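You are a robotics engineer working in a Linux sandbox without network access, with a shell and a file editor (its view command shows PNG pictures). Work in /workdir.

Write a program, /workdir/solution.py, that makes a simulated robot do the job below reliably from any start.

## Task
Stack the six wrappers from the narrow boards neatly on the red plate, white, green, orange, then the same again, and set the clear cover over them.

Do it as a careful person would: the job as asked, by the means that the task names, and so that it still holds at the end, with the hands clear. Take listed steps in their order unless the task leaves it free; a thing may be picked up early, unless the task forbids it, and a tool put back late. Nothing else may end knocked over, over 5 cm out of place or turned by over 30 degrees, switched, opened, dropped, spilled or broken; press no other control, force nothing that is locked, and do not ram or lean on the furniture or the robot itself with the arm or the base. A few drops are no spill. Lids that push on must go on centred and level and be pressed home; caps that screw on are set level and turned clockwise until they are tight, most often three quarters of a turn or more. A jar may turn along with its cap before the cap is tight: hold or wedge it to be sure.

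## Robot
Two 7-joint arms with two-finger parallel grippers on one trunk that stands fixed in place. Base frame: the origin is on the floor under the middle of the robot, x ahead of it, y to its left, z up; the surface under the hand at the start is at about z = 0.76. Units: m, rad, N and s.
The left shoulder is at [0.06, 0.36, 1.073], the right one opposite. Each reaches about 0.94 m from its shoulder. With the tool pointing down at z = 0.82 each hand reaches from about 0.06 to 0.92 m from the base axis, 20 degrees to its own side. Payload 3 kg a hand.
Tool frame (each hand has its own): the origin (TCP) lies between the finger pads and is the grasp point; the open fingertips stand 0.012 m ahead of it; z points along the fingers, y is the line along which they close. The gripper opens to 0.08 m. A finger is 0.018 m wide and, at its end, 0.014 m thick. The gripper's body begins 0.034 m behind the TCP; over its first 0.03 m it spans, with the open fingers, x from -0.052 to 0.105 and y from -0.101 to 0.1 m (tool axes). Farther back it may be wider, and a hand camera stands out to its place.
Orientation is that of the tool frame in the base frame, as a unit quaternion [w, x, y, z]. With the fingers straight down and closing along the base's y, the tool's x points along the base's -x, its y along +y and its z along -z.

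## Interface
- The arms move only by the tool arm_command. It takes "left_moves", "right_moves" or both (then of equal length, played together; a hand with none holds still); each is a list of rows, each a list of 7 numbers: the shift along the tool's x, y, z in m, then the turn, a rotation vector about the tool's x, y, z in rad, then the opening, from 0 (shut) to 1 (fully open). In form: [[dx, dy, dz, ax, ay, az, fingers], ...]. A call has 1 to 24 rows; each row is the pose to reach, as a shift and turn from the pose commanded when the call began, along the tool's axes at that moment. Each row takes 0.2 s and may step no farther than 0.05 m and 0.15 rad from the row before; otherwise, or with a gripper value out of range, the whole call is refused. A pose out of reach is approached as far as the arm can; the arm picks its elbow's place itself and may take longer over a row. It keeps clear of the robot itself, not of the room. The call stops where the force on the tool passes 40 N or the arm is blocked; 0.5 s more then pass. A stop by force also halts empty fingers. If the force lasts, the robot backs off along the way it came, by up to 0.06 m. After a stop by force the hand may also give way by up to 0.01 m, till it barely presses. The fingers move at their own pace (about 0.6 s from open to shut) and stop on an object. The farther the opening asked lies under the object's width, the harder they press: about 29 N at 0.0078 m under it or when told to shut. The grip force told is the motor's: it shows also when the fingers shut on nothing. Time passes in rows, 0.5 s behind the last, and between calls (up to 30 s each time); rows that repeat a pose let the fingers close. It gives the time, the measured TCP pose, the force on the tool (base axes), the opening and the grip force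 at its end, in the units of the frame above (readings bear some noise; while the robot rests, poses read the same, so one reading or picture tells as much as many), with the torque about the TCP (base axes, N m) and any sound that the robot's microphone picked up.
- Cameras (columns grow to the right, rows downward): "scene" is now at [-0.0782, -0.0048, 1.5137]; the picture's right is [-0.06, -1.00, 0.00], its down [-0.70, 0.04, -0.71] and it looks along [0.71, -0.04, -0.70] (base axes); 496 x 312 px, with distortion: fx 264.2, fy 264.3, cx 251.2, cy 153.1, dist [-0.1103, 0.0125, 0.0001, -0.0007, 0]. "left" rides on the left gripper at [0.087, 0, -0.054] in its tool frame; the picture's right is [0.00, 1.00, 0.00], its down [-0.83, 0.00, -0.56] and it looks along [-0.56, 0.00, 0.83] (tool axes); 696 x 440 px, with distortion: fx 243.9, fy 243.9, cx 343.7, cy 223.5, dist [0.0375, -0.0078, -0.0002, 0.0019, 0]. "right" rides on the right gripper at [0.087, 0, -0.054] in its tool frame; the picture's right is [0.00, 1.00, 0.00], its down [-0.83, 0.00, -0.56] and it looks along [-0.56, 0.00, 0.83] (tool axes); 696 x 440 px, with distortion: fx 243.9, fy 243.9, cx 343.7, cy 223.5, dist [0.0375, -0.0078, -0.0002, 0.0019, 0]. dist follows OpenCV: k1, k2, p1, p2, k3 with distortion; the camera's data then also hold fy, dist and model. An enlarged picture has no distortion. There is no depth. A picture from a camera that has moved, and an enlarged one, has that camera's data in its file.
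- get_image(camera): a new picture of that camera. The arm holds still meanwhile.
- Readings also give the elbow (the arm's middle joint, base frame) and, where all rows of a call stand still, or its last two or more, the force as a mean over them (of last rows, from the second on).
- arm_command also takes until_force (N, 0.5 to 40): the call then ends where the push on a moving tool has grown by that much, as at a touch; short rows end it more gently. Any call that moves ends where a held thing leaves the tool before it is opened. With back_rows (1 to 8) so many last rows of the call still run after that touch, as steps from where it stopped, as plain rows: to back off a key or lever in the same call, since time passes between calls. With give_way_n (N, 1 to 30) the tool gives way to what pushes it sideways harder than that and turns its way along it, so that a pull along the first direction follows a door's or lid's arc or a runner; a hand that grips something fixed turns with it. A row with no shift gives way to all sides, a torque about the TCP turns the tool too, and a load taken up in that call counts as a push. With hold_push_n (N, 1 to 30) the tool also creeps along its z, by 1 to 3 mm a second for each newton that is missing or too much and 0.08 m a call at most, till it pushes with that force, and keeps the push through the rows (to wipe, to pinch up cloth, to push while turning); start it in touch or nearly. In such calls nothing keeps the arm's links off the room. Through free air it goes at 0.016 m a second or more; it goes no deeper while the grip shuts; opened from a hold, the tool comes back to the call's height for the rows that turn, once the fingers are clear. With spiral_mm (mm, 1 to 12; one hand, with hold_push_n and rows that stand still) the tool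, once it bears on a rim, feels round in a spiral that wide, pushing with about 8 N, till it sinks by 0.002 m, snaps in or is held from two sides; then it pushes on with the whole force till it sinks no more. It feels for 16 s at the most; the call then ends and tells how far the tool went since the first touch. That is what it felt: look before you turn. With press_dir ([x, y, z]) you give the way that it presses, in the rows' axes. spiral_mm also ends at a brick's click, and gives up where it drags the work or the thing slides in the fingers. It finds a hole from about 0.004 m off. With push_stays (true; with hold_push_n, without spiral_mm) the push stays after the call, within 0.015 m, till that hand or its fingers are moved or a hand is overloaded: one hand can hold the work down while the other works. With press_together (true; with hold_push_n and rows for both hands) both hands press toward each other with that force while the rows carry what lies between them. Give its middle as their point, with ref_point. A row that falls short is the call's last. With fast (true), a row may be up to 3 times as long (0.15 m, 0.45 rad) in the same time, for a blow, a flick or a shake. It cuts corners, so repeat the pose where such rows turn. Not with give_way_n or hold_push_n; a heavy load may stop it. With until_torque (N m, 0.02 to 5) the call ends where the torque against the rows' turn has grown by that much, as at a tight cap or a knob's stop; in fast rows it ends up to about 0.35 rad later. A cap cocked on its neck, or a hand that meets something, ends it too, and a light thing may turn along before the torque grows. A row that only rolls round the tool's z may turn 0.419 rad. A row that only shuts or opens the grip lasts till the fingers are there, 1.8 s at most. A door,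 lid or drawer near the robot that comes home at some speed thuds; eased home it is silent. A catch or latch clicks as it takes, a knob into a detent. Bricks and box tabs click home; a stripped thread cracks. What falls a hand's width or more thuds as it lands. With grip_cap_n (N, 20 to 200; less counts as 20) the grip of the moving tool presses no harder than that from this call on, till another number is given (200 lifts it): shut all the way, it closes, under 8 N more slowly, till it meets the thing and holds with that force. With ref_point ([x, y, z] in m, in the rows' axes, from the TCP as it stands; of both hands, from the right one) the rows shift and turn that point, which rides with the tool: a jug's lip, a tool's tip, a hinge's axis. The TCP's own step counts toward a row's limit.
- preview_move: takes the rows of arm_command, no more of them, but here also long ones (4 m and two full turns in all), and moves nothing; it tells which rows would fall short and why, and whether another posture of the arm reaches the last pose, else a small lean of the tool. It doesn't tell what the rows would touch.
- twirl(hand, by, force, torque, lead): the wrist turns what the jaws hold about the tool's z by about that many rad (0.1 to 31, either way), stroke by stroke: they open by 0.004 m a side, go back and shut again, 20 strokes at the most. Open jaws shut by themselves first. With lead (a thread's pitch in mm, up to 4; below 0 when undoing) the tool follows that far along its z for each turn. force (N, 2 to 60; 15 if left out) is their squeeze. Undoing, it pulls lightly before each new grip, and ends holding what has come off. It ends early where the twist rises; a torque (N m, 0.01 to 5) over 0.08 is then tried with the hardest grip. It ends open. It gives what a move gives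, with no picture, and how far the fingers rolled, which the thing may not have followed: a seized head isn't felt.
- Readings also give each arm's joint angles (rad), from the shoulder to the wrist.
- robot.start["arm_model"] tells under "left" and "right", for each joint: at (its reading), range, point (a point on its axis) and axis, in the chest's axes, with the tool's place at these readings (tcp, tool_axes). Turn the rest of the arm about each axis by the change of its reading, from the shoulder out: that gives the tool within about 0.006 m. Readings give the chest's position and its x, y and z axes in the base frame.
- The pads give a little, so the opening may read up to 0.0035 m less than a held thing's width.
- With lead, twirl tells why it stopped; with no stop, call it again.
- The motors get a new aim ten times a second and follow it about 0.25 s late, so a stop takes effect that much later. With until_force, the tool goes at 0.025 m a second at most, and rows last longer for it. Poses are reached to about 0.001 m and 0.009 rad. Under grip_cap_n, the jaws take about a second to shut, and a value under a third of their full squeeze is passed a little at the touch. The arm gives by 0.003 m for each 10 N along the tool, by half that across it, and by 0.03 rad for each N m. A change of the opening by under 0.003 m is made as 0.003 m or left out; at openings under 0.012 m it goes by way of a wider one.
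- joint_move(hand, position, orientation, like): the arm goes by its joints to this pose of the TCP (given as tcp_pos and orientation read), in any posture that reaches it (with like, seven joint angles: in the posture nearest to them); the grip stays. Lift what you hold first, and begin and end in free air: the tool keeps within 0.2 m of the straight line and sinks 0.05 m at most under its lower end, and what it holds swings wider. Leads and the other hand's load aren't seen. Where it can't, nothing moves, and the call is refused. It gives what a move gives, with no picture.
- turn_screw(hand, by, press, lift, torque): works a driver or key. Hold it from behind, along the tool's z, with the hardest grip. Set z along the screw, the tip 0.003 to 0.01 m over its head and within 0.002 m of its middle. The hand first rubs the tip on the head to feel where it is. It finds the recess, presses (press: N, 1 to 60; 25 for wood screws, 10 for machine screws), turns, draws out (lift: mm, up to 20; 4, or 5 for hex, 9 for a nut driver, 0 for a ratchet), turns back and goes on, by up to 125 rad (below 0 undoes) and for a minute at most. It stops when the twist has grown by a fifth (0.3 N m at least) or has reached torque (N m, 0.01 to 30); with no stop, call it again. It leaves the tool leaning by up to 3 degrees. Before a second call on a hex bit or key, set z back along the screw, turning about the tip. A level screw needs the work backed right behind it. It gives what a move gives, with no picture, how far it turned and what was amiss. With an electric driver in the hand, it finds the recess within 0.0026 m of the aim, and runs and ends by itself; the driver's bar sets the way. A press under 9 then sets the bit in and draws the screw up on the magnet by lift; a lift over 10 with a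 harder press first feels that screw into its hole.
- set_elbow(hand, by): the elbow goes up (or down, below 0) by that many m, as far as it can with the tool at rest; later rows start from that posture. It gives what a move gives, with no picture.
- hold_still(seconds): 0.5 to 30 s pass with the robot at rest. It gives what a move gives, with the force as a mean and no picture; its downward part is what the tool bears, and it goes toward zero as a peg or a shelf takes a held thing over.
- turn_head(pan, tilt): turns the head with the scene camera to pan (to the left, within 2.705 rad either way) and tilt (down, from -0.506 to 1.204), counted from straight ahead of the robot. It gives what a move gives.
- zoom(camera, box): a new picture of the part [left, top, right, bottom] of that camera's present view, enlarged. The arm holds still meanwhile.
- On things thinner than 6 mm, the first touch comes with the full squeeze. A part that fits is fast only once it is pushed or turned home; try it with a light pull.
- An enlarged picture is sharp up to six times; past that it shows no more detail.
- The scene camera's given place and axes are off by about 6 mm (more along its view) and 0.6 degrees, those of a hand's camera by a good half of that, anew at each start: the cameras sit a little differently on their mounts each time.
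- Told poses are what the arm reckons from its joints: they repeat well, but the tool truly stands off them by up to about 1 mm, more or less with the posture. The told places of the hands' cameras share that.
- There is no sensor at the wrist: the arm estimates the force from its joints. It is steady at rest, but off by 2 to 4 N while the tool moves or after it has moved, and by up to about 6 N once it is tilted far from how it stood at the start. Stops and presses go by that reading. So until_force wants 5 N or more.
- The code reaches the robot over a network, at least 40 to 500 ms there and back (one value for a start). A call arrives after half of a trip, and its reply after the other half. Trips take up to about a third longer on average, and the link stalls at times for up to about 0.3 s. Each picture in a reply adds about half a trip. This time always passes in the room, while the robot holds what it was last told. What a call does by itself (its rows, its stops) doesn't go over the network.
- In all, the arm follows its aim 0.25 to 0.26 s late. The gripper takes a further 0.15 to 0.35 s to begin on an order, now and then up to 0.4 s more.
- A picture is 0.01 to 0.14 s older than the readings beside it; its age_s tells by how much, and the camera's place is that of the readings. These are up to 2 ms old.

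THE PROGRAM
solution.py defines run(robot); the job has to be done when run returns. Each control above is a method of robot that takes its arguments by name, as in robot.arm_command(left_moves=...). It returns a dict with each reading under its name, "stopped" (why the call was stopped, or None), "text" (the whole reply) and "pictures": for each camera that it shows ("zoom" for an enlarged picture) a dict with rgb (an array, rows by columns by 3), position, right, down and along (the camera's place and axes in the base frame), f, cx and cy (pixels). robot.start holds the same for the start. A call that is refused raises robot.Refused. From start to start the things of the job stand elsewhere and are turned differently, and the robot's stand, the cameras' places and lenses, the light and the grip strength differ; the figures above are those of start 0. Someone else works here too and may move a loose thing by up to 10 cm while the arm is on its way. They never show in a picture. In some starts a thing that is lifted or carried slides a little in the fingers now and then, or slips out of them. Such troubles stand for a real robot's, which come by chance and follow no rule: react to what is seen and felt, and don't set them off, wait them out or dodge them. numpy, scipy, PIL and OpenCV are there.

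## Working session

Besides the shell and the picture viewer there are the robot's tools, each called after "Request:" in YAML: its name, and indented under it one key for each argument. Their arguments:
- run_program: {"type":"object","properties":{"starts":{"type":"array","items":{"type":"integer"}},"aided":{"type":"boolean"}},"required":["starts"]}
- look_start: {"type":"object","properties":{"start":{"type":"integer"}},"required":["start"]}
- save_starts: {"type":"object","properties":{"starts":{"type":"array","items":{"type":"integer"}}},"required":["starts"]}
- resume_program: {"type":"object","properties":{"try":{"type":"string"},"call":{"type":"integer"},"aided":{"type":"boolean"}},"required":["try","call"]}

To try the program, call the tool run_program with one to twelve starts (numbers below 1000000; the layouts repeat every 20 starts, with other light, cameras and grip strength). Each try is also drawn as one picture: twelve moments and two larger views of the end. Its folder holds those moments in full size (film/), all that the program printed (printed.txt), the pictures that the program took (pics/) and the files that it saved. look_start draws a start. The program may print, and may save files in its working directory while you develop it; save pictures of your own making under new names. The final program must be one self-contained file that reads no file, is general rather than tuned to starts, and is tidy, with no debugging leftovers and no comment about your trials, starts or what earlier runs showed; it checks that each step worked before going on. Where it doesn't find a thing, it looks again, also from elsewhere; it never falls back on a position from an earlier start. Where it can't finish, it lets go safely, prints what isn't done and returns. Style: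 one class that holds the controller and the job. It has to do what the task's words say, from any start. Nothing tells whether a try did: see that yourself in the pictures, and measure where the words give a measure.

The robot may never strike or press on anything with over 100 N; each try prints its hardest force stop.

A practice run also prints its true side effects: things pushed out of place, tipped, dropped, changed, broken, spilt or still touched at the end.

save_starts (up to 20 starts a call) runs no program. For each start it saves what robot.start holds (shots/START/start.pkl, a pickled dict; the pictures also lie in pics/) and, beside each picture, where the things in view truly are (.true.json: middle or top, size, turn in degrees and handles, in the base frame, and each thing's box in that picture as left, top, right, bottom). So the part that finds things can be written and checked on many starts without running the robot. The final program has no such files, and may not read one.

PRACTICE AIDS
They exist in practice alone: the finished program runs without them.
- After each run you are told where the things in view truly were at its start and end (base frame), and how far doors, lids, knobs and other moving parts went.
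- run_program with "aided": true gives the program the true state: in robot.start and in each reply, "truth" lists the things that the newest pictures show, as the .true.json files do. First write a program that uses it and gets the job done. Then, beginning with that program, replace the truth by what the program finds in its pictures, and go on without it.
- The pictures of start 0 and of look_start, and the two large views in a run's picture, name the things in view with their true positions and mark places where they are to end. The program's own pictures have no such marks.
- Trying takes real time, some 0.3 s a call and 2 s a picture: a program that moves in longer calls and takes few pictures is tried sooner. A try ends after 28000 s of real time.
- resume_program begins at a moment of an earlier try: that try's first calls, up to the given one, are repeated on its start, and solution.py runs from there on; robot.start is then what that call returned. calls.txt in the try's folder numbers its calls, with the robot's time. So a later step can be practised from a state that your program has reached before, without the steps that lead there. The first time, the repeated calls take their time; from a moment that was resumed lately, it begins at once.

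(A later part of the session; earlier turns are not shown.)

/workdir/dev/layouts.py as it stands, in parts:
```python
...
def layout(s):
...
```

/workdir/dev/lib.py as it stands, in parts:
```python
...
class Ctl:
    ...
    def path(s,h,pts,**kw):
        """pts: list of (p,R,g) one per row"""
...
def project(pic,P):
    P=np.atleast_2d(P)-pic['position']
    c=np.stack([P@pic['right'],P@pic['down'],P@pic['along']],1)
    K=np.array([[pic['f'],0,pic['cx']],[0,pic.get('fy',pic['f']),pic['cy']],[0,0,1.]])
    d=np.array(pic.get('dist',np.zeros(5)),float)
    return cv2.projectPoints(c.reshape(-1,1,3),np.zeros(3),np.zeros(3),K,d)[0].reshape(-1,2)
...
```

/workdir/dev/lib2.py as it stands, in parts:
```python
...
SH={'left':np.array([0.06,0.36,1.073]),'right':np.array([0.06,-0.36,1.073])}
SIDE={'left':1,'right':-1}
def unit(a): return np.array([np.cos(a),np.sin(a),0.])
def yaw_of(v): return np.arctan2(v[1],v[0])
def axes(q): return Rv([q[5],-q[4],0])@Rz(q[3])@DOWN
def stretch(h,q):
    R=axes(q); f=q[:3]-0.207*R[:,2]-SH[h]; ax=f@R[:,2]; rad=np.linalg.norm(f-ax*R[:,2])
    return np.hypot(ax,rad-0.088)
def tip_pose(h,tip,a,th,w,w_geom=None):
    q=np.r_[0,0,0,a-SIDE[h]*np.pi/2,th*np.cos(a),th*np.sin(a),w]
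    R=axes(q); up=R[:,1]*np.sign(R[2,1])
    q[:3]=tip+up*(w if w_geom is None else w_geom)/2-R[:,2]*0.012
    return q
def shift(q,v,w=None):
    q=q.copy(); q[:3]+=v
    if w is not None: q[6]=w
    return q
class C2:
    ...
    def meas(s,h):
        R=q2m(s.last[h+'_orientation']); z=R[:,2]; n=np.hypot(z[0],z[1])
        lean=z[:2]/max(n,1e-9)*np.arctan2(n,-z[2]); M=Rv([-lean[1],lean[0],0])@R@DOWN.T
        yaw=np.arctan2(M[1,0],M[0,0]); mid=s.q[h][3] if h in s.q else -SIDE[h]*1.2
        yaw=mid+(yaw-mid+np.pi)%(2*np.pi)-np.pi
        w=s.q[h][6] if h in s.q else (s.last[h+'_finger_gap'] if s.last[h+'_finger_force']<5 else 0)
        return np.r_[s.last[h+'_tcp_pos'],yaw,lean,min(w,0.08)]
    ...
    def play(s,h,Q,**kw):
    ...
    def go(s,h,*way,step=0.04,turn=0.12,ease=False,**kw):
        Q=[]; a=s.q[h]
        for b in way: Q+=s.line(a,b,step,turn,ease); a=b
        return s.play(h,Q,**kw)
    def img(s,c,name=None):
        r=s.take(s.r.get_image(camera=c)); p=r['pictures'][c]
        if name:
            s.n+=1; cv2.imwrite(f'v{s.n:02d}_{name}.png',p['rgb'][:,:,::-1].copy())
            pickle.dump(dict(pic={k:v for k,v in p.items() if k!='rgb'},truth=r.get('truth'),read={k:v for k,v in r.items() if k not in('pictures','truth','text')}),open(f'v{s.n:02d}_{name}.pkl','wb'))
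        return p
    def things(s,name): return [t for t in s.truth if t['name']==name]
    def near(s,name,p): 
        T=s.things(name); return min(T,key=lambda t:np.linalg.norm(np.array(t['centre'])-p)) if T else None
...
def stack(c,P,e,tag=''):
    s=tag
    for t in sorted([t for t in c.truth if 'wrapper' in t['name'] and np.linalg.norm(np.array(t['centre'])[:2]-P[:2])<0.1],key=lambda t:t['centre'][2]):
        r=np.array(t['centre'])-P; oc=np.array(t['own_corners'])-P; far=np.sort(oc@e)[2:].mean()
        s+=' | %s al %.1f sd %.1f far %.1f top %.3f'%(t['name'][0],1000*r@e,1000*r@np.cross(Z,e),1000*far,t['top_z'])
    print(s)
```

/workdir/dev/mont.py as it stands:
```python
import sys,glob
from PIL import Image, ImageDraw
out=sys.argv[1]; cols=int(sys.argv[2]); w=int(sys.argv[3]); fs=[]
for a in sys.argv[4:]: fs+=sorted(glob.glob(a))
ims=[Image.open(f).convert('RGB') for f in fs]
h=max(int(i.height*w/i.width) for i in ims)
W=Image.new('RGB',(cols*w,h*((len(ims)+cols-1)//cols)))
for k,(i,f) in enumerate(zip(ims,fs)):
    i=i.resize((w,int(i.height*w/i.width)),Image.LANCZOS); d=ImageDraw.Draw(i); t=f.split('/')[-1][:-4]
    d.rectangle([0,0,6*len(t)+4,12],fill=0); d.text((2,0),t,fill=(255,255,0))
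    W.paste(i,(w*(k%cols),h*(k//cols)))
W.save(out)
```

Request:
resume_program:
  try: "005_start0"
  call: 27
  aided: true

```text
start 0: the program ran to its end; ended at 118 s after 52 calls; force stops 0; side effects: ws green0 is still touched; picture: runs/007_start0/film.png
truly, at the start (base frame, m): white wrapper middle [0.553, 0.208, 0.78], its own corners [[0.588, 0.189, 0.781], [0.572, 0.243, 0.781], [0.518, 0.227, 0.78], [0.533, 0.173, 0.78]], 100% lying open; white wrapper middle [0.578, -0.499, 0.78], its own corners [[0.603, -0.532, 0.781], [0.609, -0.475, 0.781], [0.554, -0.468, 0.78], [0.546, -0.523, 0.78]], 100% lying open; green wrapper middle [0.582, 0.108, 0.78], its own corners [[0.618, 0.088, 0.781], [0.601, 0.142, 0.781], [0.546, 0.127, 0.78], [0.563, 0.073, 0.78]], 100% lying open; green wrapper middle [0.592, -0.395, 0.78], its own corners [[0.616, -0.426, 0.781], [0.624, -0.371, 0.781], [0.568, -0.364, 0.78], [0.559, -0.42, 0.78]], 100% lying open; orange wrapper middle [0.523, 0.309, 0.78], its own corners [[0.558, 0.29, 0.781], [0.543, 0.345, 0.781], [0.489, 0.328, 0.78], [0.504, 0.274, 0.78]], 100% lying open; orange wrapper middle [0.606, -0.291, 0.78], its own corners [[0.63, -0.323, 0.781], [0.637, -0.267, 0.781], [0.581, -0.258, 0.78], [0.574, -0.315, 0.78]], 100% lying open; clear cover middle [0.855, 0.136, 0.788], turned -107.0 degrees; red plate middle [0.642, -0.111, 0.77], turned 179.0 degrees; narrow board middle [0.565, 0.212, 0.77], turned -74.0 degrees; narrow board middle [0.605, -0.397, 0.77], turned -98.0 degrees
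truly, at the end (base frame, m): white wrapper middle [0.64, -0.112, 0.769], its own corners [[0.676, -0.128, 0.769], [0.656, -0.075, 0.769], [0.604, -0.096, 0.769], [0.623, -0.149, 0.769]], 100% lying open; white wrapper middle [0.578, -0.499, 0.78], its own corners [[0.603, -0.532, 0.781], [0.609, -0.475, 0.781], [0.554, -0.468, 0.78], [0.546, -0.523, 0.78]], 100% lying open; green wrapper middle [0.685, -0.093, 0.826], its own corners [[0.701, -0.118, 0.799], [0.674, -0.069, 0.799], [0.67, -0.068, 0.855], [0.694, -0.12, 0.854]], 24% lying open; green wrapper middle [0.592, -0.395, 0.78], its own corners [[0.616, -0.426, 0.781], [0.624, -0.371, 0.781], [0.568, -0.364, 0.78], [0.559, -0.42, 0.78]], 100% lying open; orange wrapper middle [0.523, 0.309, 0.78], its own corners [[0.558, 0.29, 0.781], [0.543, 0.345, 0.781], [0.489, 0.328, 0.78], [0.504, 0.274, 0.78]], 100% lying open; orange wrapper middle [0.606, -0.291, 0.78], its own corners [[0.63, -0.323, 0.781], [0.637, -0.267, 0.781], [0.581, -0.258, 0.78], [0.574, -0.315, 0.78]], 100% lying open; clear cover middle [0.855, 0.136, 0.788], turned -107.0 degrees; red plate middle [0.642, -0.111, 0.77], turned 179.0 degrees; narrow board middle [0.565, 0.212, 0.77], turned -74.0 degrees; dumpling middle [0.906, -0.083, 0.772]; dumpling middle [0.942, -0.073, 0.772]; dumpling middle [0.978, -0.077, 0.773]; narrow board middle [0.605, -0.397, 0.77], turned -98.0 degrees; dumpling middle [0.991, -0.147, 0.774]; dumpling middle [1.015, -0.067, 0.773]; dumpling middle [1.005, -0.217, 0.773]
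   pre | w al 1.3 sd 0.5 far 29.5 top 0.769 | g al 46.2 sd -1.3 far 47.6 top 0.854
off 0 dl 0 | w al 0.0 sd 0.0 far 28.2 top 0.769 | g al 5.4 sd -0.1 far 33.0 top 0.790
   pre | w al 0.0 sd 0.0 far 28.2 top 0.769 | g al 44.4 sd -0.5 far 46.0 top 0.854
off -0.003 dl 0 | w al -0.9 sd 0.4 far 27.8 top 0.769 | g al 3.2 sd -0.3 far 29.9 top 0.790
   pre | w al -0.9 sd 0.4 far 27.8 top 0.769 | g al 52.0 sd -0.5 far 56.1 top 0.854
off 0.003 dl 0 | w al -0.9 sd 0.4 far 26.9 top 0.769 | g al 8.5 sd -0.4 far 35.3 top 0.790
   pre | w al -0.9 sd 0.4 far 26.9 top 0.769 | g al 52.9 sd -0.9 far 55.9 top 0.854
off 0.006 dl 0 | w al -1.3 sd -0.5 far 26.5 top 0.769 | g al 11.7 sd -0.6 far 38.6 top 0.790
   pre | w al -1.3 sd -0.5 far 26.5 top 0.769 | g al 46.6 sd -0.4 far 49.4 top 0.857
off 0 dl 0.003 | w al -1.3 sd -0.5 far 26.9 top 0.769 | g al 4.5 sd 0.3 far 31.6 top 0.790
   pre | w al -0.9 sd 0.4 far 26.9 top 0.769 | g al 46.6 sd -0.4 far 48.7 top 0.850
off 0 dl -0.003 | w al -2.2 sd -0.1 far 26.0 top 0.769 | g al 6.3 sd -0.5 far 32.6 top 0.789
   pre | w al -1.8 sd 0.8 far 26.5 top 0.769 | g al 46.6 sd -0.4 far 49.6 top 0.854
off 0 dl 0 | w al -2.2 sd -0.1 far 25.8 top 0.769 | g al 5.4 sd -0.1 far 32.6 top 0.790
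end | w al -2.2 sd -0.1 far 25.8 top 0.769 | g al 46.2 sd -1.3 far 47.6 top 0.864
```

```bash
cd /workdir; python3 dev/mont.py /tmp/m.png 6 300 'runs/007_start0/v*png'
```

```text
(no output)
```

View /tmp/m.png

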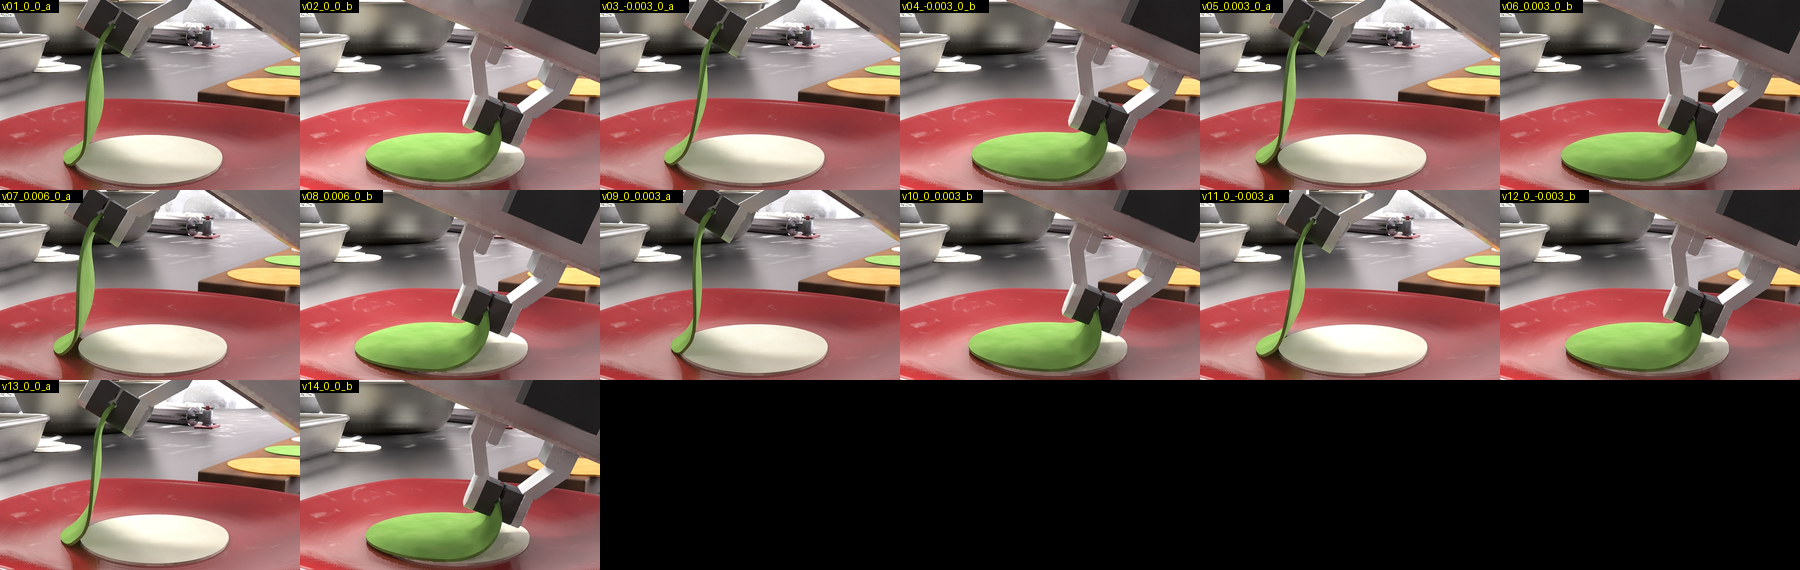

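```bash
cd /workdir; cat > solution.py <<'EOF'
import sys; sys.path.insert(0,'/workdir/dev')
from lib2 import *
rad=np.radians
def run(robot):
    sys.stdout=open('log.txt','w',buffering=1)
    c=C2(robot)
    park={h:np.array([0.42,SIDE[h]*0.45,1.05,-SIDE[h]*np.pi/2,0.3,0,0.03]) for h in SH}
    for h in SH: c.go(h,park[h])
    c.img('scene','scene')
    sys.path.insert(0,'/workdir/dev')
    W=[(t['name'],np.array(t['centre'])) for t in robot.start['truth'] if 'wrapper' in t['name']]
    W.sort(key=lambda w:-w[1][1]); assert len(W)==6
    todo=[]
    for g in (W[:3],W[3:]):
        a=yaw_of(g[2][1]-g[0][1])+np.pi/2
        todo+=[(n,p,a) for n,p in g]
    P=np.array(c.things('red plate')[0]['centre']); P[2]=0.768
    C=np.array([t for t in robot.start['truth'] if t['name']=='clear cover'][0]['centre'])
    for k,col in enumerate(['white','green','orange']*2):
        i=[j for j,t in enumerate(todo) if t[0].startswith(col)][0]
        name,p,a=todo.pop(i); d=unit(a); th=rad(32); w=0.03
        def cost(h):
            b=yaw_of(P-SH[h])
            return max(0.6,stretch(h,tip_pose(h,p-0.035*d,a,th,w)),stretch(h,tip_pose(h,P+0.04*unit(b)+0.11*Z,b,th,0)))+0.001*np.linalg.norm(p-SH[h])
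        h=min(SH,key=cost); o='left' if h=='right' else 'right'
        if np.linalg.norm(c.q[o][:3]-park[o][:3])>0.01: c.go(o,park[o])
        def at(along,z,ww=w): return tip_pose(h,np.r_[(p+(along-0.04)*d)[:2],z],a,th,ww,w)
        c.go(h,at(-0.006,0.87)); c.img(h,f'{k}_hover'); p0=p; p=np.array(c.near(name,p)['centre'])
        if np.linalg.norm(p-p0)>0.003: print('MOVED',name,p0,p)
        c.go(h,at(-0.006,0.78)); 
        print(k,name,h,'err',(c.meas(h)-c.q[h])[:6],c.last[h+'_joint angles'])
        c.go(h,at(-0.006,0.7705),at(0.006,0.7705),at(0.007,0.7785),step=0.004)
        c.play(h,[at(0.007-0.004*f,0.7785,w*(1-f)) for f in(0.25,0.5,0.75,1,1,1,1)])
        q=c.q[h]; gap=c.last[h+'_finger_gap']
        c.go(h,shift(q,0.006*d+0.025*Z),shift(q,0.02*d+0.06*Z),shift(q,0.025*d+0.11*Z),step=0.015)
        b=yaw_of(P-SH[h]); e=unit(b); top=0.768+0.0014*k
        def lay(back,z,t,ww=0): return tip_pose(h,np.r_[(P+(0.0355-back)*e)[:2],top+z],b,rad(t),ww,0)
        c.go(h,lay(-0.003,0.115,32),ease=True); c.img(h,f'{k}_over'); P0=P; P=np.array(c.things('red plate')[0]['centre']); P[2]=0.768
        t=c.near(name,c.q[h][:3]); tip=c.meas(h)[:3]+0.012*axes(c.q[h])[:,2]; r=np.array(t['centre'])-tip
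        print('  gap',gap,c.last[h+'_finger_gap'],'hang: along %.1f side %.1f down %.1f'%(1000*r@e,1000*r@np.cross(Z,e),-1000*r[2]))
        if np.linalg.norm(P-P0)>0.003: print('MOVED plate',P0,P)
        L=0.069
        way=[lay(*w) for w in [(-0.003,L+0.008,32),(0.004,L,32),(0.016,L-0.009,32),(0.028,L-0.018,31),(0.038,L-0.028,29),(0.046,L-0.039,27),(0.053,L-0.048,24),(0.058,L-0.057,22)]]
        c.go(h,way[0],way[0],step=0.015)
        c.go(h,*way[1:],step=0.008)
        c.img(h,f'{k}_held'); print('  ',c.last[h+'_joint angles'])
        q=c.q[h]; c.play(h,[shift(q,0,0.02)]*3+[shift(q,-0.004*e+0.003*Z,0.02),shift(q,-0.008*e+0.01*Z,0.02),shift(q,-0.008*e+0.04*Z,0.02),shift(q,0.02*e+0.07*Z,0.03),shift(q,0.03*e+0.10*Z,0.03)])
        c.img(h,f'{k}_laid'); stack(c,P,e,'  ')
    def kn(h,p,z,w,th=rad(42)):
        a=yaw_of(p-SH[h]); q=np.r_[p[0],p[1],z,a-SIDE[h]*np.pi,th*np.cos(a),th*np.sin(a),w]; q[:3]-=0.003*axes(q)[:,2]; return q
    h=min(SH,key=lambda h:max(stretch(h,kn(h,C,0.81,0)),stretch(h,kn(h,P,0.85,0)))); o='left' if h=='right' else 'right'
    if np.linalg.norm(c.q[o][:3]-park[o][:3])>0.01: c.go(o,park[o])
    c.go(h,shift(c.q[h],0.05*Z),kn(h,C,0.89,0.06)); c.img(h,'cover_hover'); C0=C; C=np.array(c.things('clear cover')[0]['centre'])
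    if np.linalg.norm(C-C0)>0.003: print('MOVED cover',C0,C)
    print('cover',h,c.last[h+'_joint angles'])
    c.go(h,kn(h,C,0.85,0.06),kn(h,C,0.808,0.06),step=0.02); c.img(h,'cover_at'); print(c.things('clear cover'))
    c.play(h,[shift(c.q[h],0,0)]*5); print('gap',c.last[h+'_finger_gap'],c.last[h+'_contact_force'])
    c.go(h,kn(h,C,0.86,0),step=0.02); c.img(h,'cover_up'); print(c.things('clear cover'),c.last[h+'_contact_force'])
    c.go(h,kn(h,P,0.86,0),ease=True); c.img(h,'cover_over'); print(c.things('clear cover'),c.last[h+'_finger_gap'],c.last[h+'_joint angles'])
    P0=P; P=np.array(c.things('red plate')[0]['centre']); P[2]=0.768
    if np.linalg.norm(P-P0)>0.003: print('MOVED plate',P0,P)
    c.go(h,kn(h,P,0.826,0),step=0.015)
    c.go(h,kn(h,P,0.812,0),step=0.002,until_force=6); print(c.meas(h),c.last[h+'_contact_force'])
    c.img(h,'cover_down')
    c.play(h,[shift(c.q[h],0,0.06)]*4); c.go(h,shift(c.q[h],0.08*Z),step=0.02); c.img(h,'cover_end'); print(c.things('clear cover')); stack(c,P,e)
    c.go(h,park[h]); c.img('scene','end')
EOF
```

```text
(no output)
```

Request:
run_program:
  starts: [13,19,14]
  aided: true

```text
start 13: the program ran to its end; ended at 171 s after 100 calls; force stops 0; side effects: none; picture: runs/008_start13/film.png
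truly, at the start (base frame, m): white wrapper middle [0.594, 0.014, 0.78], its own corners [[0.618, -0.018, 0.781], [0.626, 0.038, 0.781], [0.571, 0.046, 0.78], [0.561, -0.01, 0.78]], 100% lying open; white wrapper middle [0.69, -0.711, 0.78], its own corners [[0.723, -0.735, 0.781], [0.713, -0.679, 0.781], [0.658, -0.688, 0.78], [0.667, -0.744, 0.78]], 100% lying open; green wrapper middle [0.578, -0.09, 0.78], its own corners [[0.602, -0.122, 0.781], [0.609, -0.067, 0.781], [0.554, -0.057, 0.78], [0.547, -0.113, 0.78]], 100% lying open; green wrapper middle [0.673, -0.608, 0.78], its own corners [[0.705, -0.631, 0.781], [0.696, -0.575, 0.781], [0.641, -0.585, 0.78], [0.649, -0.641, 0.78]], 100% lying open; orange wrapper middle [0.61, 0.118, 0.78], its own corners [[0.634, 0.086, 0.781], [0.642, 0.142, 0.781], [0.587, 0.149, 0.78], [0.577, 0.094, 0.78]], 100% lying open; orange wrapper middle [0.655, -0.504, 0.78], its own corners [[0.688, -0.527, 0.781], [0.678, -0.472, 0.781], [0.622, -0.48, 0.78], [0.632, -0.537, 0.78]], 100% lying open; clear cover middle [0.863, 0.011, 0.788], turned 141.0 degrees; red plate middle [0.648, -0.298, 0.77], turned -84.0 degrees; narrow board middle [0.607, 0.012, 0.77], turned -99.0 degrees; narrow board middle [0.686, -0.606, 0.77], turned -80.0 degrees
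truly, at the end (base frame, m): white wrapper middle [0.652, -0.298, 0.773], its own corners [[0.683, -0.324, 0.773], [0.677, -0.268, 0.773], [0.621, -0.273, 0.773], [0.627, -0.329, 0.773]], 100% lying open; green wrapper middle [0.646, -0.299, 0.77], its own corners [[0.677, -0.325, 0.77], [0.671, -0.27, 0.77], [0.614, -0.273, 0.77], [0.62, -0.33, 0.77]], 100% lying open; green wrapper middle [0.649, -0.298, 0.774], its own corners [[0.68, -0.322, 0.774], [0.675, -0.266, 0.774], [0.619, -0.273, 0.774], [0.623, -0.33, 0.774]], 100% lying open; orange wrapper middle [0.646, -0.299, 0.776], its own corners [[0.675, -0.326, 0.776], [0.672, -0.27, 0.776], [0.615, -0.272, 0.776], [0.619, -0.329, 0.776]], 100% lying open; clear cover middle [0.649, -0.298, 0.797], turned 117.0 degrees; red plate middle [0.648, -0.298, 0.77], turned -84.0 degrees; narrow board middle [0.686, -0.606, 0.77], turned -80.0 degrees

start 19: the program ran to its end; ended at 223 s after 99 calls; force stops 0; side effects: none; picture: runs/008_start19/film.png
truly, at the start (base frame, m): white wrapper middle [0.593, 0.128, 0.78], its own corners [[0.615, 0.094, 0.781], [0.627, 0.149, 0.781], [0.572, 0.161, 0.78], [0.559, 0.105, 0.78]], 100% lying open; white wrapper middle [0.668, -0.626, 0.78], its own corners [[0.691, -0.66, 0.781], [0.701, -0.604, 0.781], [0.646, -0.593, 0.78], [0.635, -0.649, 0.78]], 100% lying open; green wrapper middle [0.571, 0.025, 0.78], its own corners [[0.593, -0.009, 0.781], [0.604, 0.046, 0.781], [0.549, 0.06, 0.78], [0.538, 0.003, 0.78]], 100% lying open; green wrapper middle [0.688, -0.523, 0.78], its own corners [[0.71, -0.556, 0.781], [0.721, -0.5, 0.781], [0.666, -0.491, 0.78], [0.654, -0.546, 0.78]], 100% lying open; orange wrapper middle [0.615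, 0.23, 0.78], its own corners [[0.637, 0.197, 0.781], [0.649, 0.252, 0.781], [0.594, 0.263, 0.78], [0.581, 0.208, 0.78]], 100% lying open; orange wrapper middle [0.708, -0.42, 0.78], its own corners [[0.73, -0.453, 0.781], [0.74, -0.398, 0.781], [0.685, -0.386, 0.78], [0.675, -0.442, 0.78]], 100% lying open; clear cover middle [0.769, 0.207, 0.788], turned 89.0 degrees; red plate middle [0.75, -0.213, 0.77], turned -176.0 degrees; narrow board middle [0.606, 0.125, 0.77], turned -102.0 degrees; dumpling middle [0.956, -0.183, 0.772]
truly, at the end (base frame, m): white wrapper middle [0.751, -0.215, 0.773], its own corners [[0.784, -0.239, 0.773], [0.775, -0.183, 0.773], [0.719, -0.191, 0.773], [0.727, -0.247, 0.773]], 100% lying open; green wrapper middle [0.749, -0.214, 0.77], its own corners [[0.782, -0.237, 0.77], [0.771, -0.182, 0.77], [0.715, -0.19, 0.77], [0.726, -0.246, 0.77]], 100% lying open; green wrapper middle [0.749, -0.215, 0.774], its own corners [[0.782, -0.236, 0.774], [0.77, -0.181, 0.774], [0.716, -0.193, 0.774], [0.726, -0.249, 0.774]], 100% lying open; orange wrapper middle [0.752, -0.213, 0.772], its own corners [[0.785, -0.236, 0.772], [0.776, -0.18, 0.772], [0.721, -0.191, 0.771], [0.729, -0.247, 0.771]], 100% lying open; orange wrapper middle [0.749, -0.214, 0.776], its own corners [[0.782, -0.237, 0.776], [0.771, -0.182, 0.776], [0.716, -0.191, 0.776], [0.727, -0.247, 0.776]], 100% lying open; clear cover middle [0.749, -0.214, 0.797], turned 66.0 degrees; red plate middle [0.75, -0.213, 0.77], turned -176.0 degrees; narrow board middle [0.701, -0.526, 0.77], turned -101.0 degrees

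start 14: the program ran to its end; ended at 185 s after 101 calls; force stops 0; side effects: none; picture: runs/008_start14/film.png
truly, at the start (base frame, m): white wrapper middle [0.449, 0.159, 0.78], its own corners [[0.48, 0.134, 0.781], [0.473, 0.19, 0.781], [0.418, 0.183, 0.78], [0.424, 0.127, 0.78]], 100% lying open; white wrapper middle [0.478, -0.591, 0.78], its own corners [[0.508, -0.618, 0.781], [0.504, -0.562, 0.781], [0.448, -0.565, 0.78], [0.451, -0.621, 0.78]], 100% lying open; green wrapper middle [0.461, 0.055, 0.78], its own corners [[0.493, 0.03, 0.781], [0.485, 0.085, 0.781], [0.429, 0.08, 0.78], [0.437, 0.024, 0.78]], 100% lying open; green wrapper middle [0.472, -0.486, 0.78], its own corners [[0.501, -0.512, 0.781], [0.499, -0.456, 0.781], [0.443, -0.46, 0.78], [0.444, -0.517, 0.78]], 100% lying open; orange wrapper middle [0.437, 0.263, 0.78], its own corners [[0.468, 0.239, 0.781], [0.461, 0.295, 0.781], [0.406, 0.287, 0.78], [0.411, 0.231, 0.78]], 100% lying open; orange wrapper middle [0.466, -0.381, 0.78], its own corners [[0.496, -0.408, 0.781], [0.492, -0.352, 0.781], [0.436, -0.354, 0.78], [0.44, -0.411, 0.78]], 100% lying open; clear cover middle [0.684, 0.207, 0.788], turned 64.0 degrees; red plate middle [0.476, -0.169, 0.77], turned -91.0 degrees; narrow board middle [0.462, 0.161, 0.77], turned -83.0 degrees; dumpling middle [0.806, -0.133, 0.772]; dumpling middle [0.822, -0.201, 0.774]; dumpling middle [0.842, -0.123, 0.772]; dumpling middle [0.829, -0.272, 0.774]; dumpling middle [0.856, -0.193, 0.774]; narrow board middle [0.485, -0.485, 0.77], turned -87.0 degrees; dumpling middle [0.878, -0.127, 0.773]
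truly, at the end (base frame, m): white wrapper middle [0.479, -0.172, 0.769], its own corners [[0.476, -0.211, 0.769], [0.519, -0.175, 0.769], [0.482, -0.132, 0.769], [0.438, -0.168, 0.769]], 100% lying open; white wrapper middle [0.474, -0.171, 0.773], its own corners [[0.512, -0.187, 0.774], [0.489, -0.135, 0.773], [0.437, -0.156, 0.773], [0.459, -0.208, 0.773]], 100% lying open; green wrapper middle [0.475, -0.169, 0.77], its own corners [[0.47, -0.209, 0.77], [0.513, -0.174, 0.77], [0.48, -0.128, 0.77], [0.436, -0.164, 0.77]], 100% lying open; green wrapper middle [0.476, -0.171, 0.775], its own corners [[0.512, -0.185, 0.775], [0.49, -0.134, 0.775], [0.439, -0.157, 0.774], [0.461, -0.21, 0.774]], 100% lying open; orange wrapper middle [0.478, -0.171, 0.772], its own corners [[0.473, -0.21, 0.772], [0.518, -0.175, 0.771], [0.482, -0.132, 0.771], [0.437, -0.166, 0.772]], 100% lying open; orange wrapper middle [0.474, -0.171, 0.776], its own corners [[0.512, -0.185, 0.776], [0.487, -0.135, 0.776], [0.436, -0.158, 0.776], [0.461, -0.209, 0.776]], 100% lying open; clear cover middle [0.477, -0.168, 0.797], turned 26.0 degrees; red plate middle [0.476, -0.169, 0.77], turned -91.0 degrees; narrow board middle [0.485, -0.485, 0.77], turned -87.0 degrees; narrow board middle [0.462, 0.161, 0.77], turned -83.0 degrees
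truly, parts that move: second roller swivel turns from 0 (shut) to 360 (open) degrees: 0 at the start, 0 to 0 on the way, 0 at the end
```

```bash
cd /workdir; for s in 13 19 14; do echo == $s; cut -c1-230 runs/008_start$s/log.txt | grep -v "^\[{" | sed 's/ far [0-9.]* top [0-9.]*//g' | awk '/\| [wgo] al/{l=$0; next} {print} END{print l}'; done
```

```text
== 13
0 white wrapper right err [ 0.0001 -0.0006  0.001   0.0023  0.0039  0.0013] [0.326, 0.646, 0.365, 1.998, -1.484, 0.579, 0.478]
  gap 0.0018 0.0018 hang: along 3.1 side 0.0 down 28.5
   [-0.241, 0.576, 0.175, 2.192, -1.356, 0.009, -0.433]
1 green wrapper right err [-0.0003 -0.0002  0.0007 -0.002   0.0048  0.0015] [0.138, 0.513, 0.368, 2.227, -1.728, 0.473, 0.627]
  gap 0.0018 0.0018 hang: along 3.9 side -1.0 down 29.5
   [-0.251, 0.574, 0.188, 2.194, -1.36, 0.021, -0.435]
2 orange wrapper right err [ 0.0002 -0.0001  0.0011 -0.0004 -0.0014 -0.0033] [0.457, 0.836, 0.412, 1.679, -1.316, 0.735, 0.333]
  gap 0.0018 0.0018 hang: along 3.9 side 0.8 down 32.0
   [-0.267, 0.571, 0.208, 2.199, -1.33, 0.031, -0.468]
3 white wrapper right err [ 0.0004 -0.0008 -0.0004  0.0018 -0.002  -0.002 ] [-1.368, 1.031, 0.777, 1.845, -0.721, 0.215, -2.035]
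  gap 0.0018 0.0018 hang: along 4.2 side -0.7 down 32.1
   [0.005, 0.543, -0.052, 2.271, -0.948, -0.099, -0.75]
4 green wrapper right err [ 0.0001 -0.0007  0.0004  0.0021  0.0027 -0.    ] [-1.169, 0.819, 0.606, 2.115, -0.668, -0.044, -1.871]
  gap 0.0018 0.0018 hang: along 4.5 side 0.7 down 30.1
   [0.066, 0.529, -0.072, 2.325, -0.634, -0.12, -1.021]
5 orange wrapper right err [ 0.0004 -0.0003 -0.0004  0.0005 -0.0003 -0.0007] [-0.813, 0.649, 0.396, 2.334, -0.457, -0.267, -1.813]
  gap 0.0018 0.0018 hang: along 3.9 side -1.0 down 27.5
   [0.077, 0.518, -0.037, 2.356, -0.349, -0.127, -1.276]
cover left [0.511, 1.063, -0.127, 1.164, 0.297, 0.194, -3.327]
gap 0.0241 [-0.9, -0.5, -0.4]
!! left stopped in row 7 (left hand): the force on the tool changed by as much as was asked; the commanded pose now lies on the row's line, as far along as the tool got err [ 0.0002 -0.0006  0.0044 -0.0015  0.0005 -0.002   0.    ]
[ 0.6469 -0.2971  0.8186 -3.9846  0.489  -0.5486  0.    ] [-1.4, 0.6, 0.0]
 | w al 2.0 sd -0.2 | g al -2.1 sd -0.8 | o al 2.0 sd -0.2 | w al 4.0 sd -0.4 | g al 1.0 sd -0.1 | o al -2.1 sd -0.8
== 19
0 white wrapper right err [ 0.0013 -0.0019  0.0006 -0.0024  0.002  -0.0007] [0.56, 0.815, 0.33, 1.679, -1.23, 0.74, 0.382]
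  gap 0.0018 0.0018 hang: along 3.4 side -1.4 down 30.2
   [-0.258, 0.808, 0.414, 1.854, -1.019, 0.248, -0.84]
1 green wrapper right err [ 0.0007 -0.0001  0.0001 -0.0037  0.0015 -0.001 ] [0.372, 0.637, 0.377, 2.012, -1.435, 0.637, 0.545]
  gap 0.0018 0.0018 hang: along 3.1 side 0.6 down 28.6
   [-0.288, 0.817, 0.45, 1.85, -1.037, 0.271, -0.834]
2 orange wrapper right err [ 0.0003 -0.0004  0.0008 -0.0024  0.0001 -0.0048] [0.677, 1.114, 0.415, 1.161, -1.147, 0.956, 0.199]
  gap 0.0018 0.0018 hang: along 4.3 side -0.4 down 31.4
   [-0.305, 0.819, 0.469, 1.85, -1.072, 0.283, -0.81]
3 white wrapper right err [-0.0007 -0.0007  0.0007  0.0046  0.003   0.    ] [-0.606, 0.686, -0.005, 2.098, -0.939, -0.276, -1.012]
  gap 0.0018 0.0018 hang: along 4.4 side -1.8 down 31.2
   [-0.304, 0.817, 0.469, 1.85, -1.054, 0.284, -0.826]
4 green wrapper right err [ 0.0007 -0.0007  0.0008  0.0046  0.0018  0.0016] [-0.663, 0.688, 0.257, 1.93, -2.093, -0.005, 0.206]
  gap 0.0018 0.0018 hang: along 4.1 side -0.3 down 30.1
   [-0.335, 0.824, 0.503, 1.848, -1.087, 0.304, -0.808]
5 orange wrapper right err [ 0.0006 -0.0011  0.0003  0.0017  0.0016  0.0008] [-0.428, 0.654, 0.218, 1.972, -1.969, 0.084, 0.276]
  gap 0.0018 0.0018 hang: along 3.4 side -0.0 down 28.6
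   [-0.326, 0.819, 0.492, 1.852, -1.089, 0.295, -0.803]
MOVED cover [0.769 0.207 0.788] [0.738 0.153 0.788]
cover left [0.187, 0.649, 0.124, 1.937, 0.532, -0.202, -3.662]
gap 0.0242 [-0.4, -0.7, 1.8]
!! left stopped in row 7 (left hand): the force on the tool changed by as much as was asked; the commanded pose now lies on the row's line, as far along as the tool got err [-0.0003 -0.0001  0.0054  0.0001 -0.0017 -0.0043  0.    ]
[ 0.7482 -0.2118  0.8196 -3.8346  0.5622 -0.4726  0.    ] [-1.5, -1.9, 2.5]
!! left None err [-0.0017 -0.0019  0.0027 -0.0014 -0.002  -0.0002  0.    ] [0.021, -0.728, -0.311, 2.848, -0.204, 0.712, -1.681] []
 | w al 3.9 sd -0.8 | g al -1.2 sd -0.8 | o al 2.0 sd -0.4 | w al 0.6 sd -2.2 | g al -1.4 sd -1.7 | o al -1.2 sd -0.8
== 14
0 white wrapper left err [-0.      0.0008  0.0003  0.      0.0042  0.0026] [-0.188, 0.305, 0.674, 2.639, -2.047, 0.525, 0.944]
  gap 0.0019 0.0019 hang: along 3.7 side 0.1 down 29.6
   [0.161, 0.867, 0.689, 1.93, -1.388, 0.379, -0.623]
1 green wrapper left err [-0.0003 -0.0004 -0.      0.003   0.0029 -0.001 ] [0.068, 0.438, 0.644, 2.445, -1.775, 0.628, 0.82]
  gap 0.0019 0.0019 hang: along 4.4 side -0.6 down 29.1
   [0.159, 0.864, 0.693, 1.932, -1.386, 0.386, -0.625]
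2 orange wrapper left err [-0.0003 -0.0006 -0.0003  0.0014  0.0013 -0.0029] [-0.297, 0.19, 0.525, 2.749, -2.449, 0.407, 1.157]
  gap 0.0019 0.0019 hang: along 4.5 side -0.6 down 31.2
   [0.155, 0.862, 0.696, 1.936, -1.393, 0.384, -0.613]
3 white wrapper right err [ 0.0006 -0.0005 -0.      0.0003  0.0017  0.0028] [1.573, -0.609, -2.361, 2.74, -0.148, -0.379, -2.436]
  gap 0.0019 0.0019 hang: along 3.5 side -1.0 down 29.8
   [2.859, -0.576, -2.265, 2.669, 0.925, -0.545, -2.527]
4 green wrapper right err [ 0.0006 -0.0011 -0.0002 -0.0012 -0.0015  0.0052] [-2.023, -0.744, 1.93, 2.735, 2.267, 0.813, -3.641]
  gap 0.0019 0.0019 hang: along 3.1 side -1.4 down 29.1
   [-1.154, -1.051, 1.939, 2.602, 2.042, 0.766, -2.824]
5 orange wrapper right err [ 0.0001 -0.0005 -0.0006  0.0032  0.0017  0.0008] [-1.456, -1.049, 1.937, 2.834, 2.45, 0.855, -3.178]
  gap 0.0019 0.0019 hang: along 4.0 side -0.9 down 28.5
   [-1.157, -1.037, 1.936, 2.602, 2.037, 0.757, -2.831]
cover left [-0.935, 0.956, 1.154, 2.091, -2.072, 0.531, -1.78]
gap 0.0242 [-0.8, 0.0, 0.1]
!! left stopped in row 7 (left hand): the force on the tool changed by as much as was asked; the commanded pose now lies on the row's line, as far along as the tool got err [-0.0001  0.0005  0.0054  0.003   0.0024  0.006   0.    ]
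[ 0.4747 -0.1669  0.8196 -4.043   0.4555 -0.5703  0.    ] [-2.8, 0.8, 0.2]
!! left None err [ 0.0025  0.001  -0.0022 -0.0005 -0.002  -0.01    0.    ] [-2.231, 1.255, 2.101, 2.789, -1.115, 1.162, -1.119] []
 | w al 1.5 sd -4.0 | g al -0.9 sd 0.4 | o al 1.0 sd -2.7 | w al -2.7 sd -1.0 | g al -0.8 sd -1.8 | o al -2.7 sd -1.0
```

```bash
cd /workdir; python3 dev/mont.py /tmp/m.png 3 560 'runs/008_start13/v*cover*png'
```

```text
(no output)
```

View /tmp/m.png

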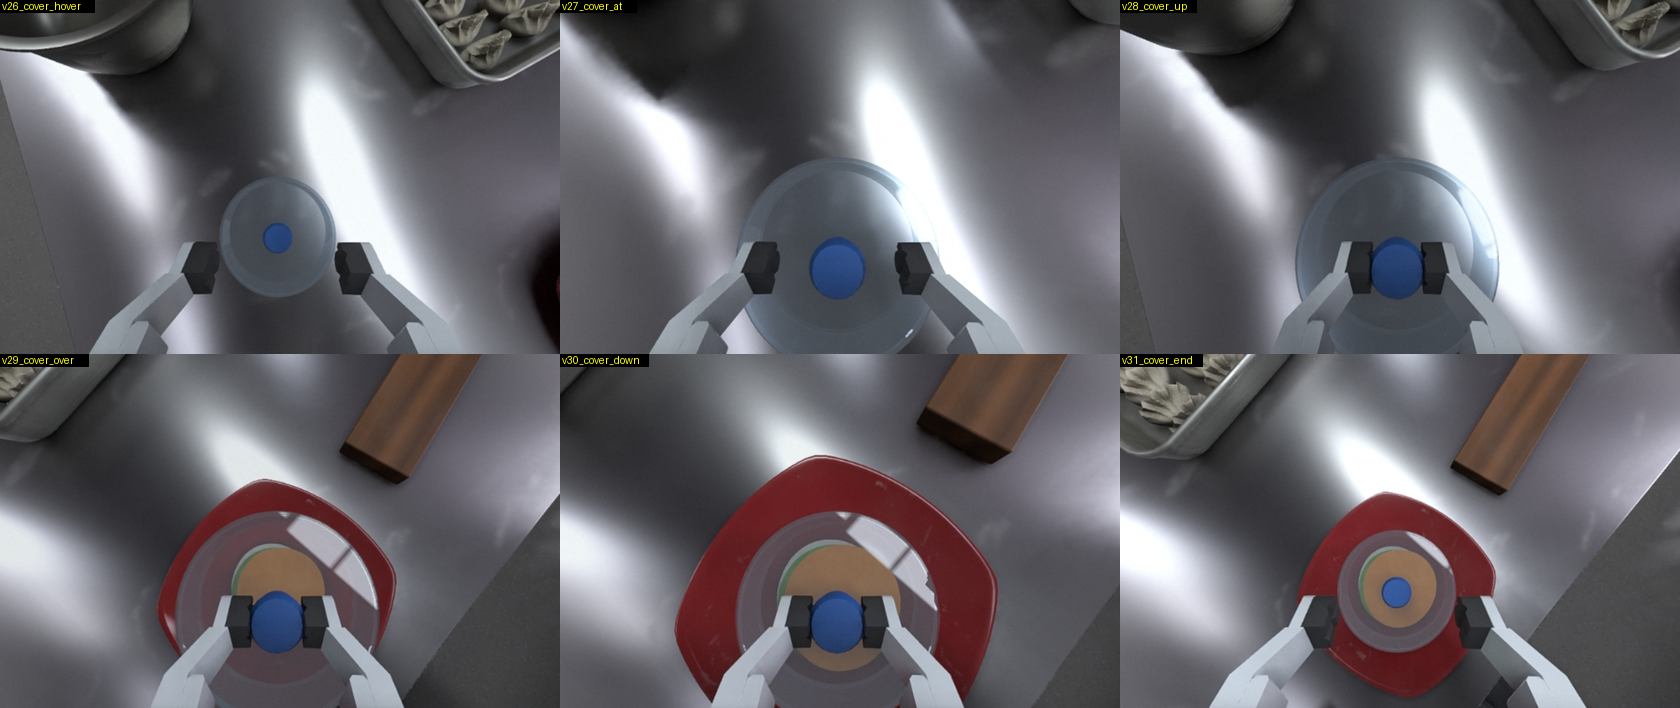

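```bash
cd /workdir; cat > dev/colstat.py <<'EOF'
import sys; sys.path.insert(0,'/workdir/dev')
from lib import *; from layouts import *
import glob,collections
for f in sorted(glob.glob('runs/008_start19/v*.pkl')):
    d=pickle.load(open(f,'rb')); t=[t['centre'] for t in d['truth'] if t['name']=='clear cover']
    if t: print(f[-16:-4],d['read']['time'],t[0],end='; ')
print()
S=collections.defaultdict(list)
for s in range(20):
    st=pickle.load(open(f'shots/{s}/start.pkl','rb')); W,P,C=layout(s)
    for cam,pic in st['pictures'].items():
        im=pic['rgb'].astype(np.float32); H,Wd=im.shape[:2]
        lum=im.mean(2); ok=(lum>40)&(lum<200); g=np.median(im[ok]/lum[ok,None],0)
        S['cast'].append([*np.log(g[:2]/g[1:]),np.median(lum)])
        names={t['name']+str(t['centre'][:2]) for t in json.load(open(f'shots/{s}/pics/000_{cam}.true.json'))['things']}
        def add(k,p):
            if (p-pic['position'])@pic['along']<0.1: return
            u=project(pic,p)[0]
            if not(20<u[0]<Wd-20 and 5<u[1]<(290 if cam!='scene' else H)): return
            if abs(((p-pic['position'])@pic['right'])/((p-pic['position'])@pic['along']))>1.4: return
            v=np.median(im[int(u[1])-1:int(u[1])+2,int(u[0])-1:int(u[0])+2].reshape(-1,3),0)
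            w=(v+4)/g
            S[k+('_s' if cam=='scene' else '')].append([np.log(w[0]/w[1]),np.log(w[1]/w[2]),v.max()])
        for i,(n,p,d) in enumerate(W):
            add(n,p)
            if i%3<2: add('board',(p+W[i+1][1])/2+0.018*d)
        add('plate',P); add('knob',C+[0,0,0.022])
for k,v in sorted(S.items()):
    v=np.array(v); print(k.ljust(9),len(v),' '.join(str(np.round(np.percentile(v[:,i],[0,5,50,95,100]),2)) for i in range(3)))
EOF
python3 dev/colstat.py
python3 dev/mont.py /tmp/m.png 4 440 $(for s in 1 3 4 8 11 13; do echo shots/$s/pics/000_left.png shots/$s/pics/000_right.png; done)
```

```text
Traceback (most recent call last):
  File "/workdir/dev/colstat.py", line 6, in <module>
    if t: print(f[-16:-4],d['read']['time'],t[0],end='; ')
                          ~~~~~~~~~^^^^^^^^
KeyError: 'time'
```

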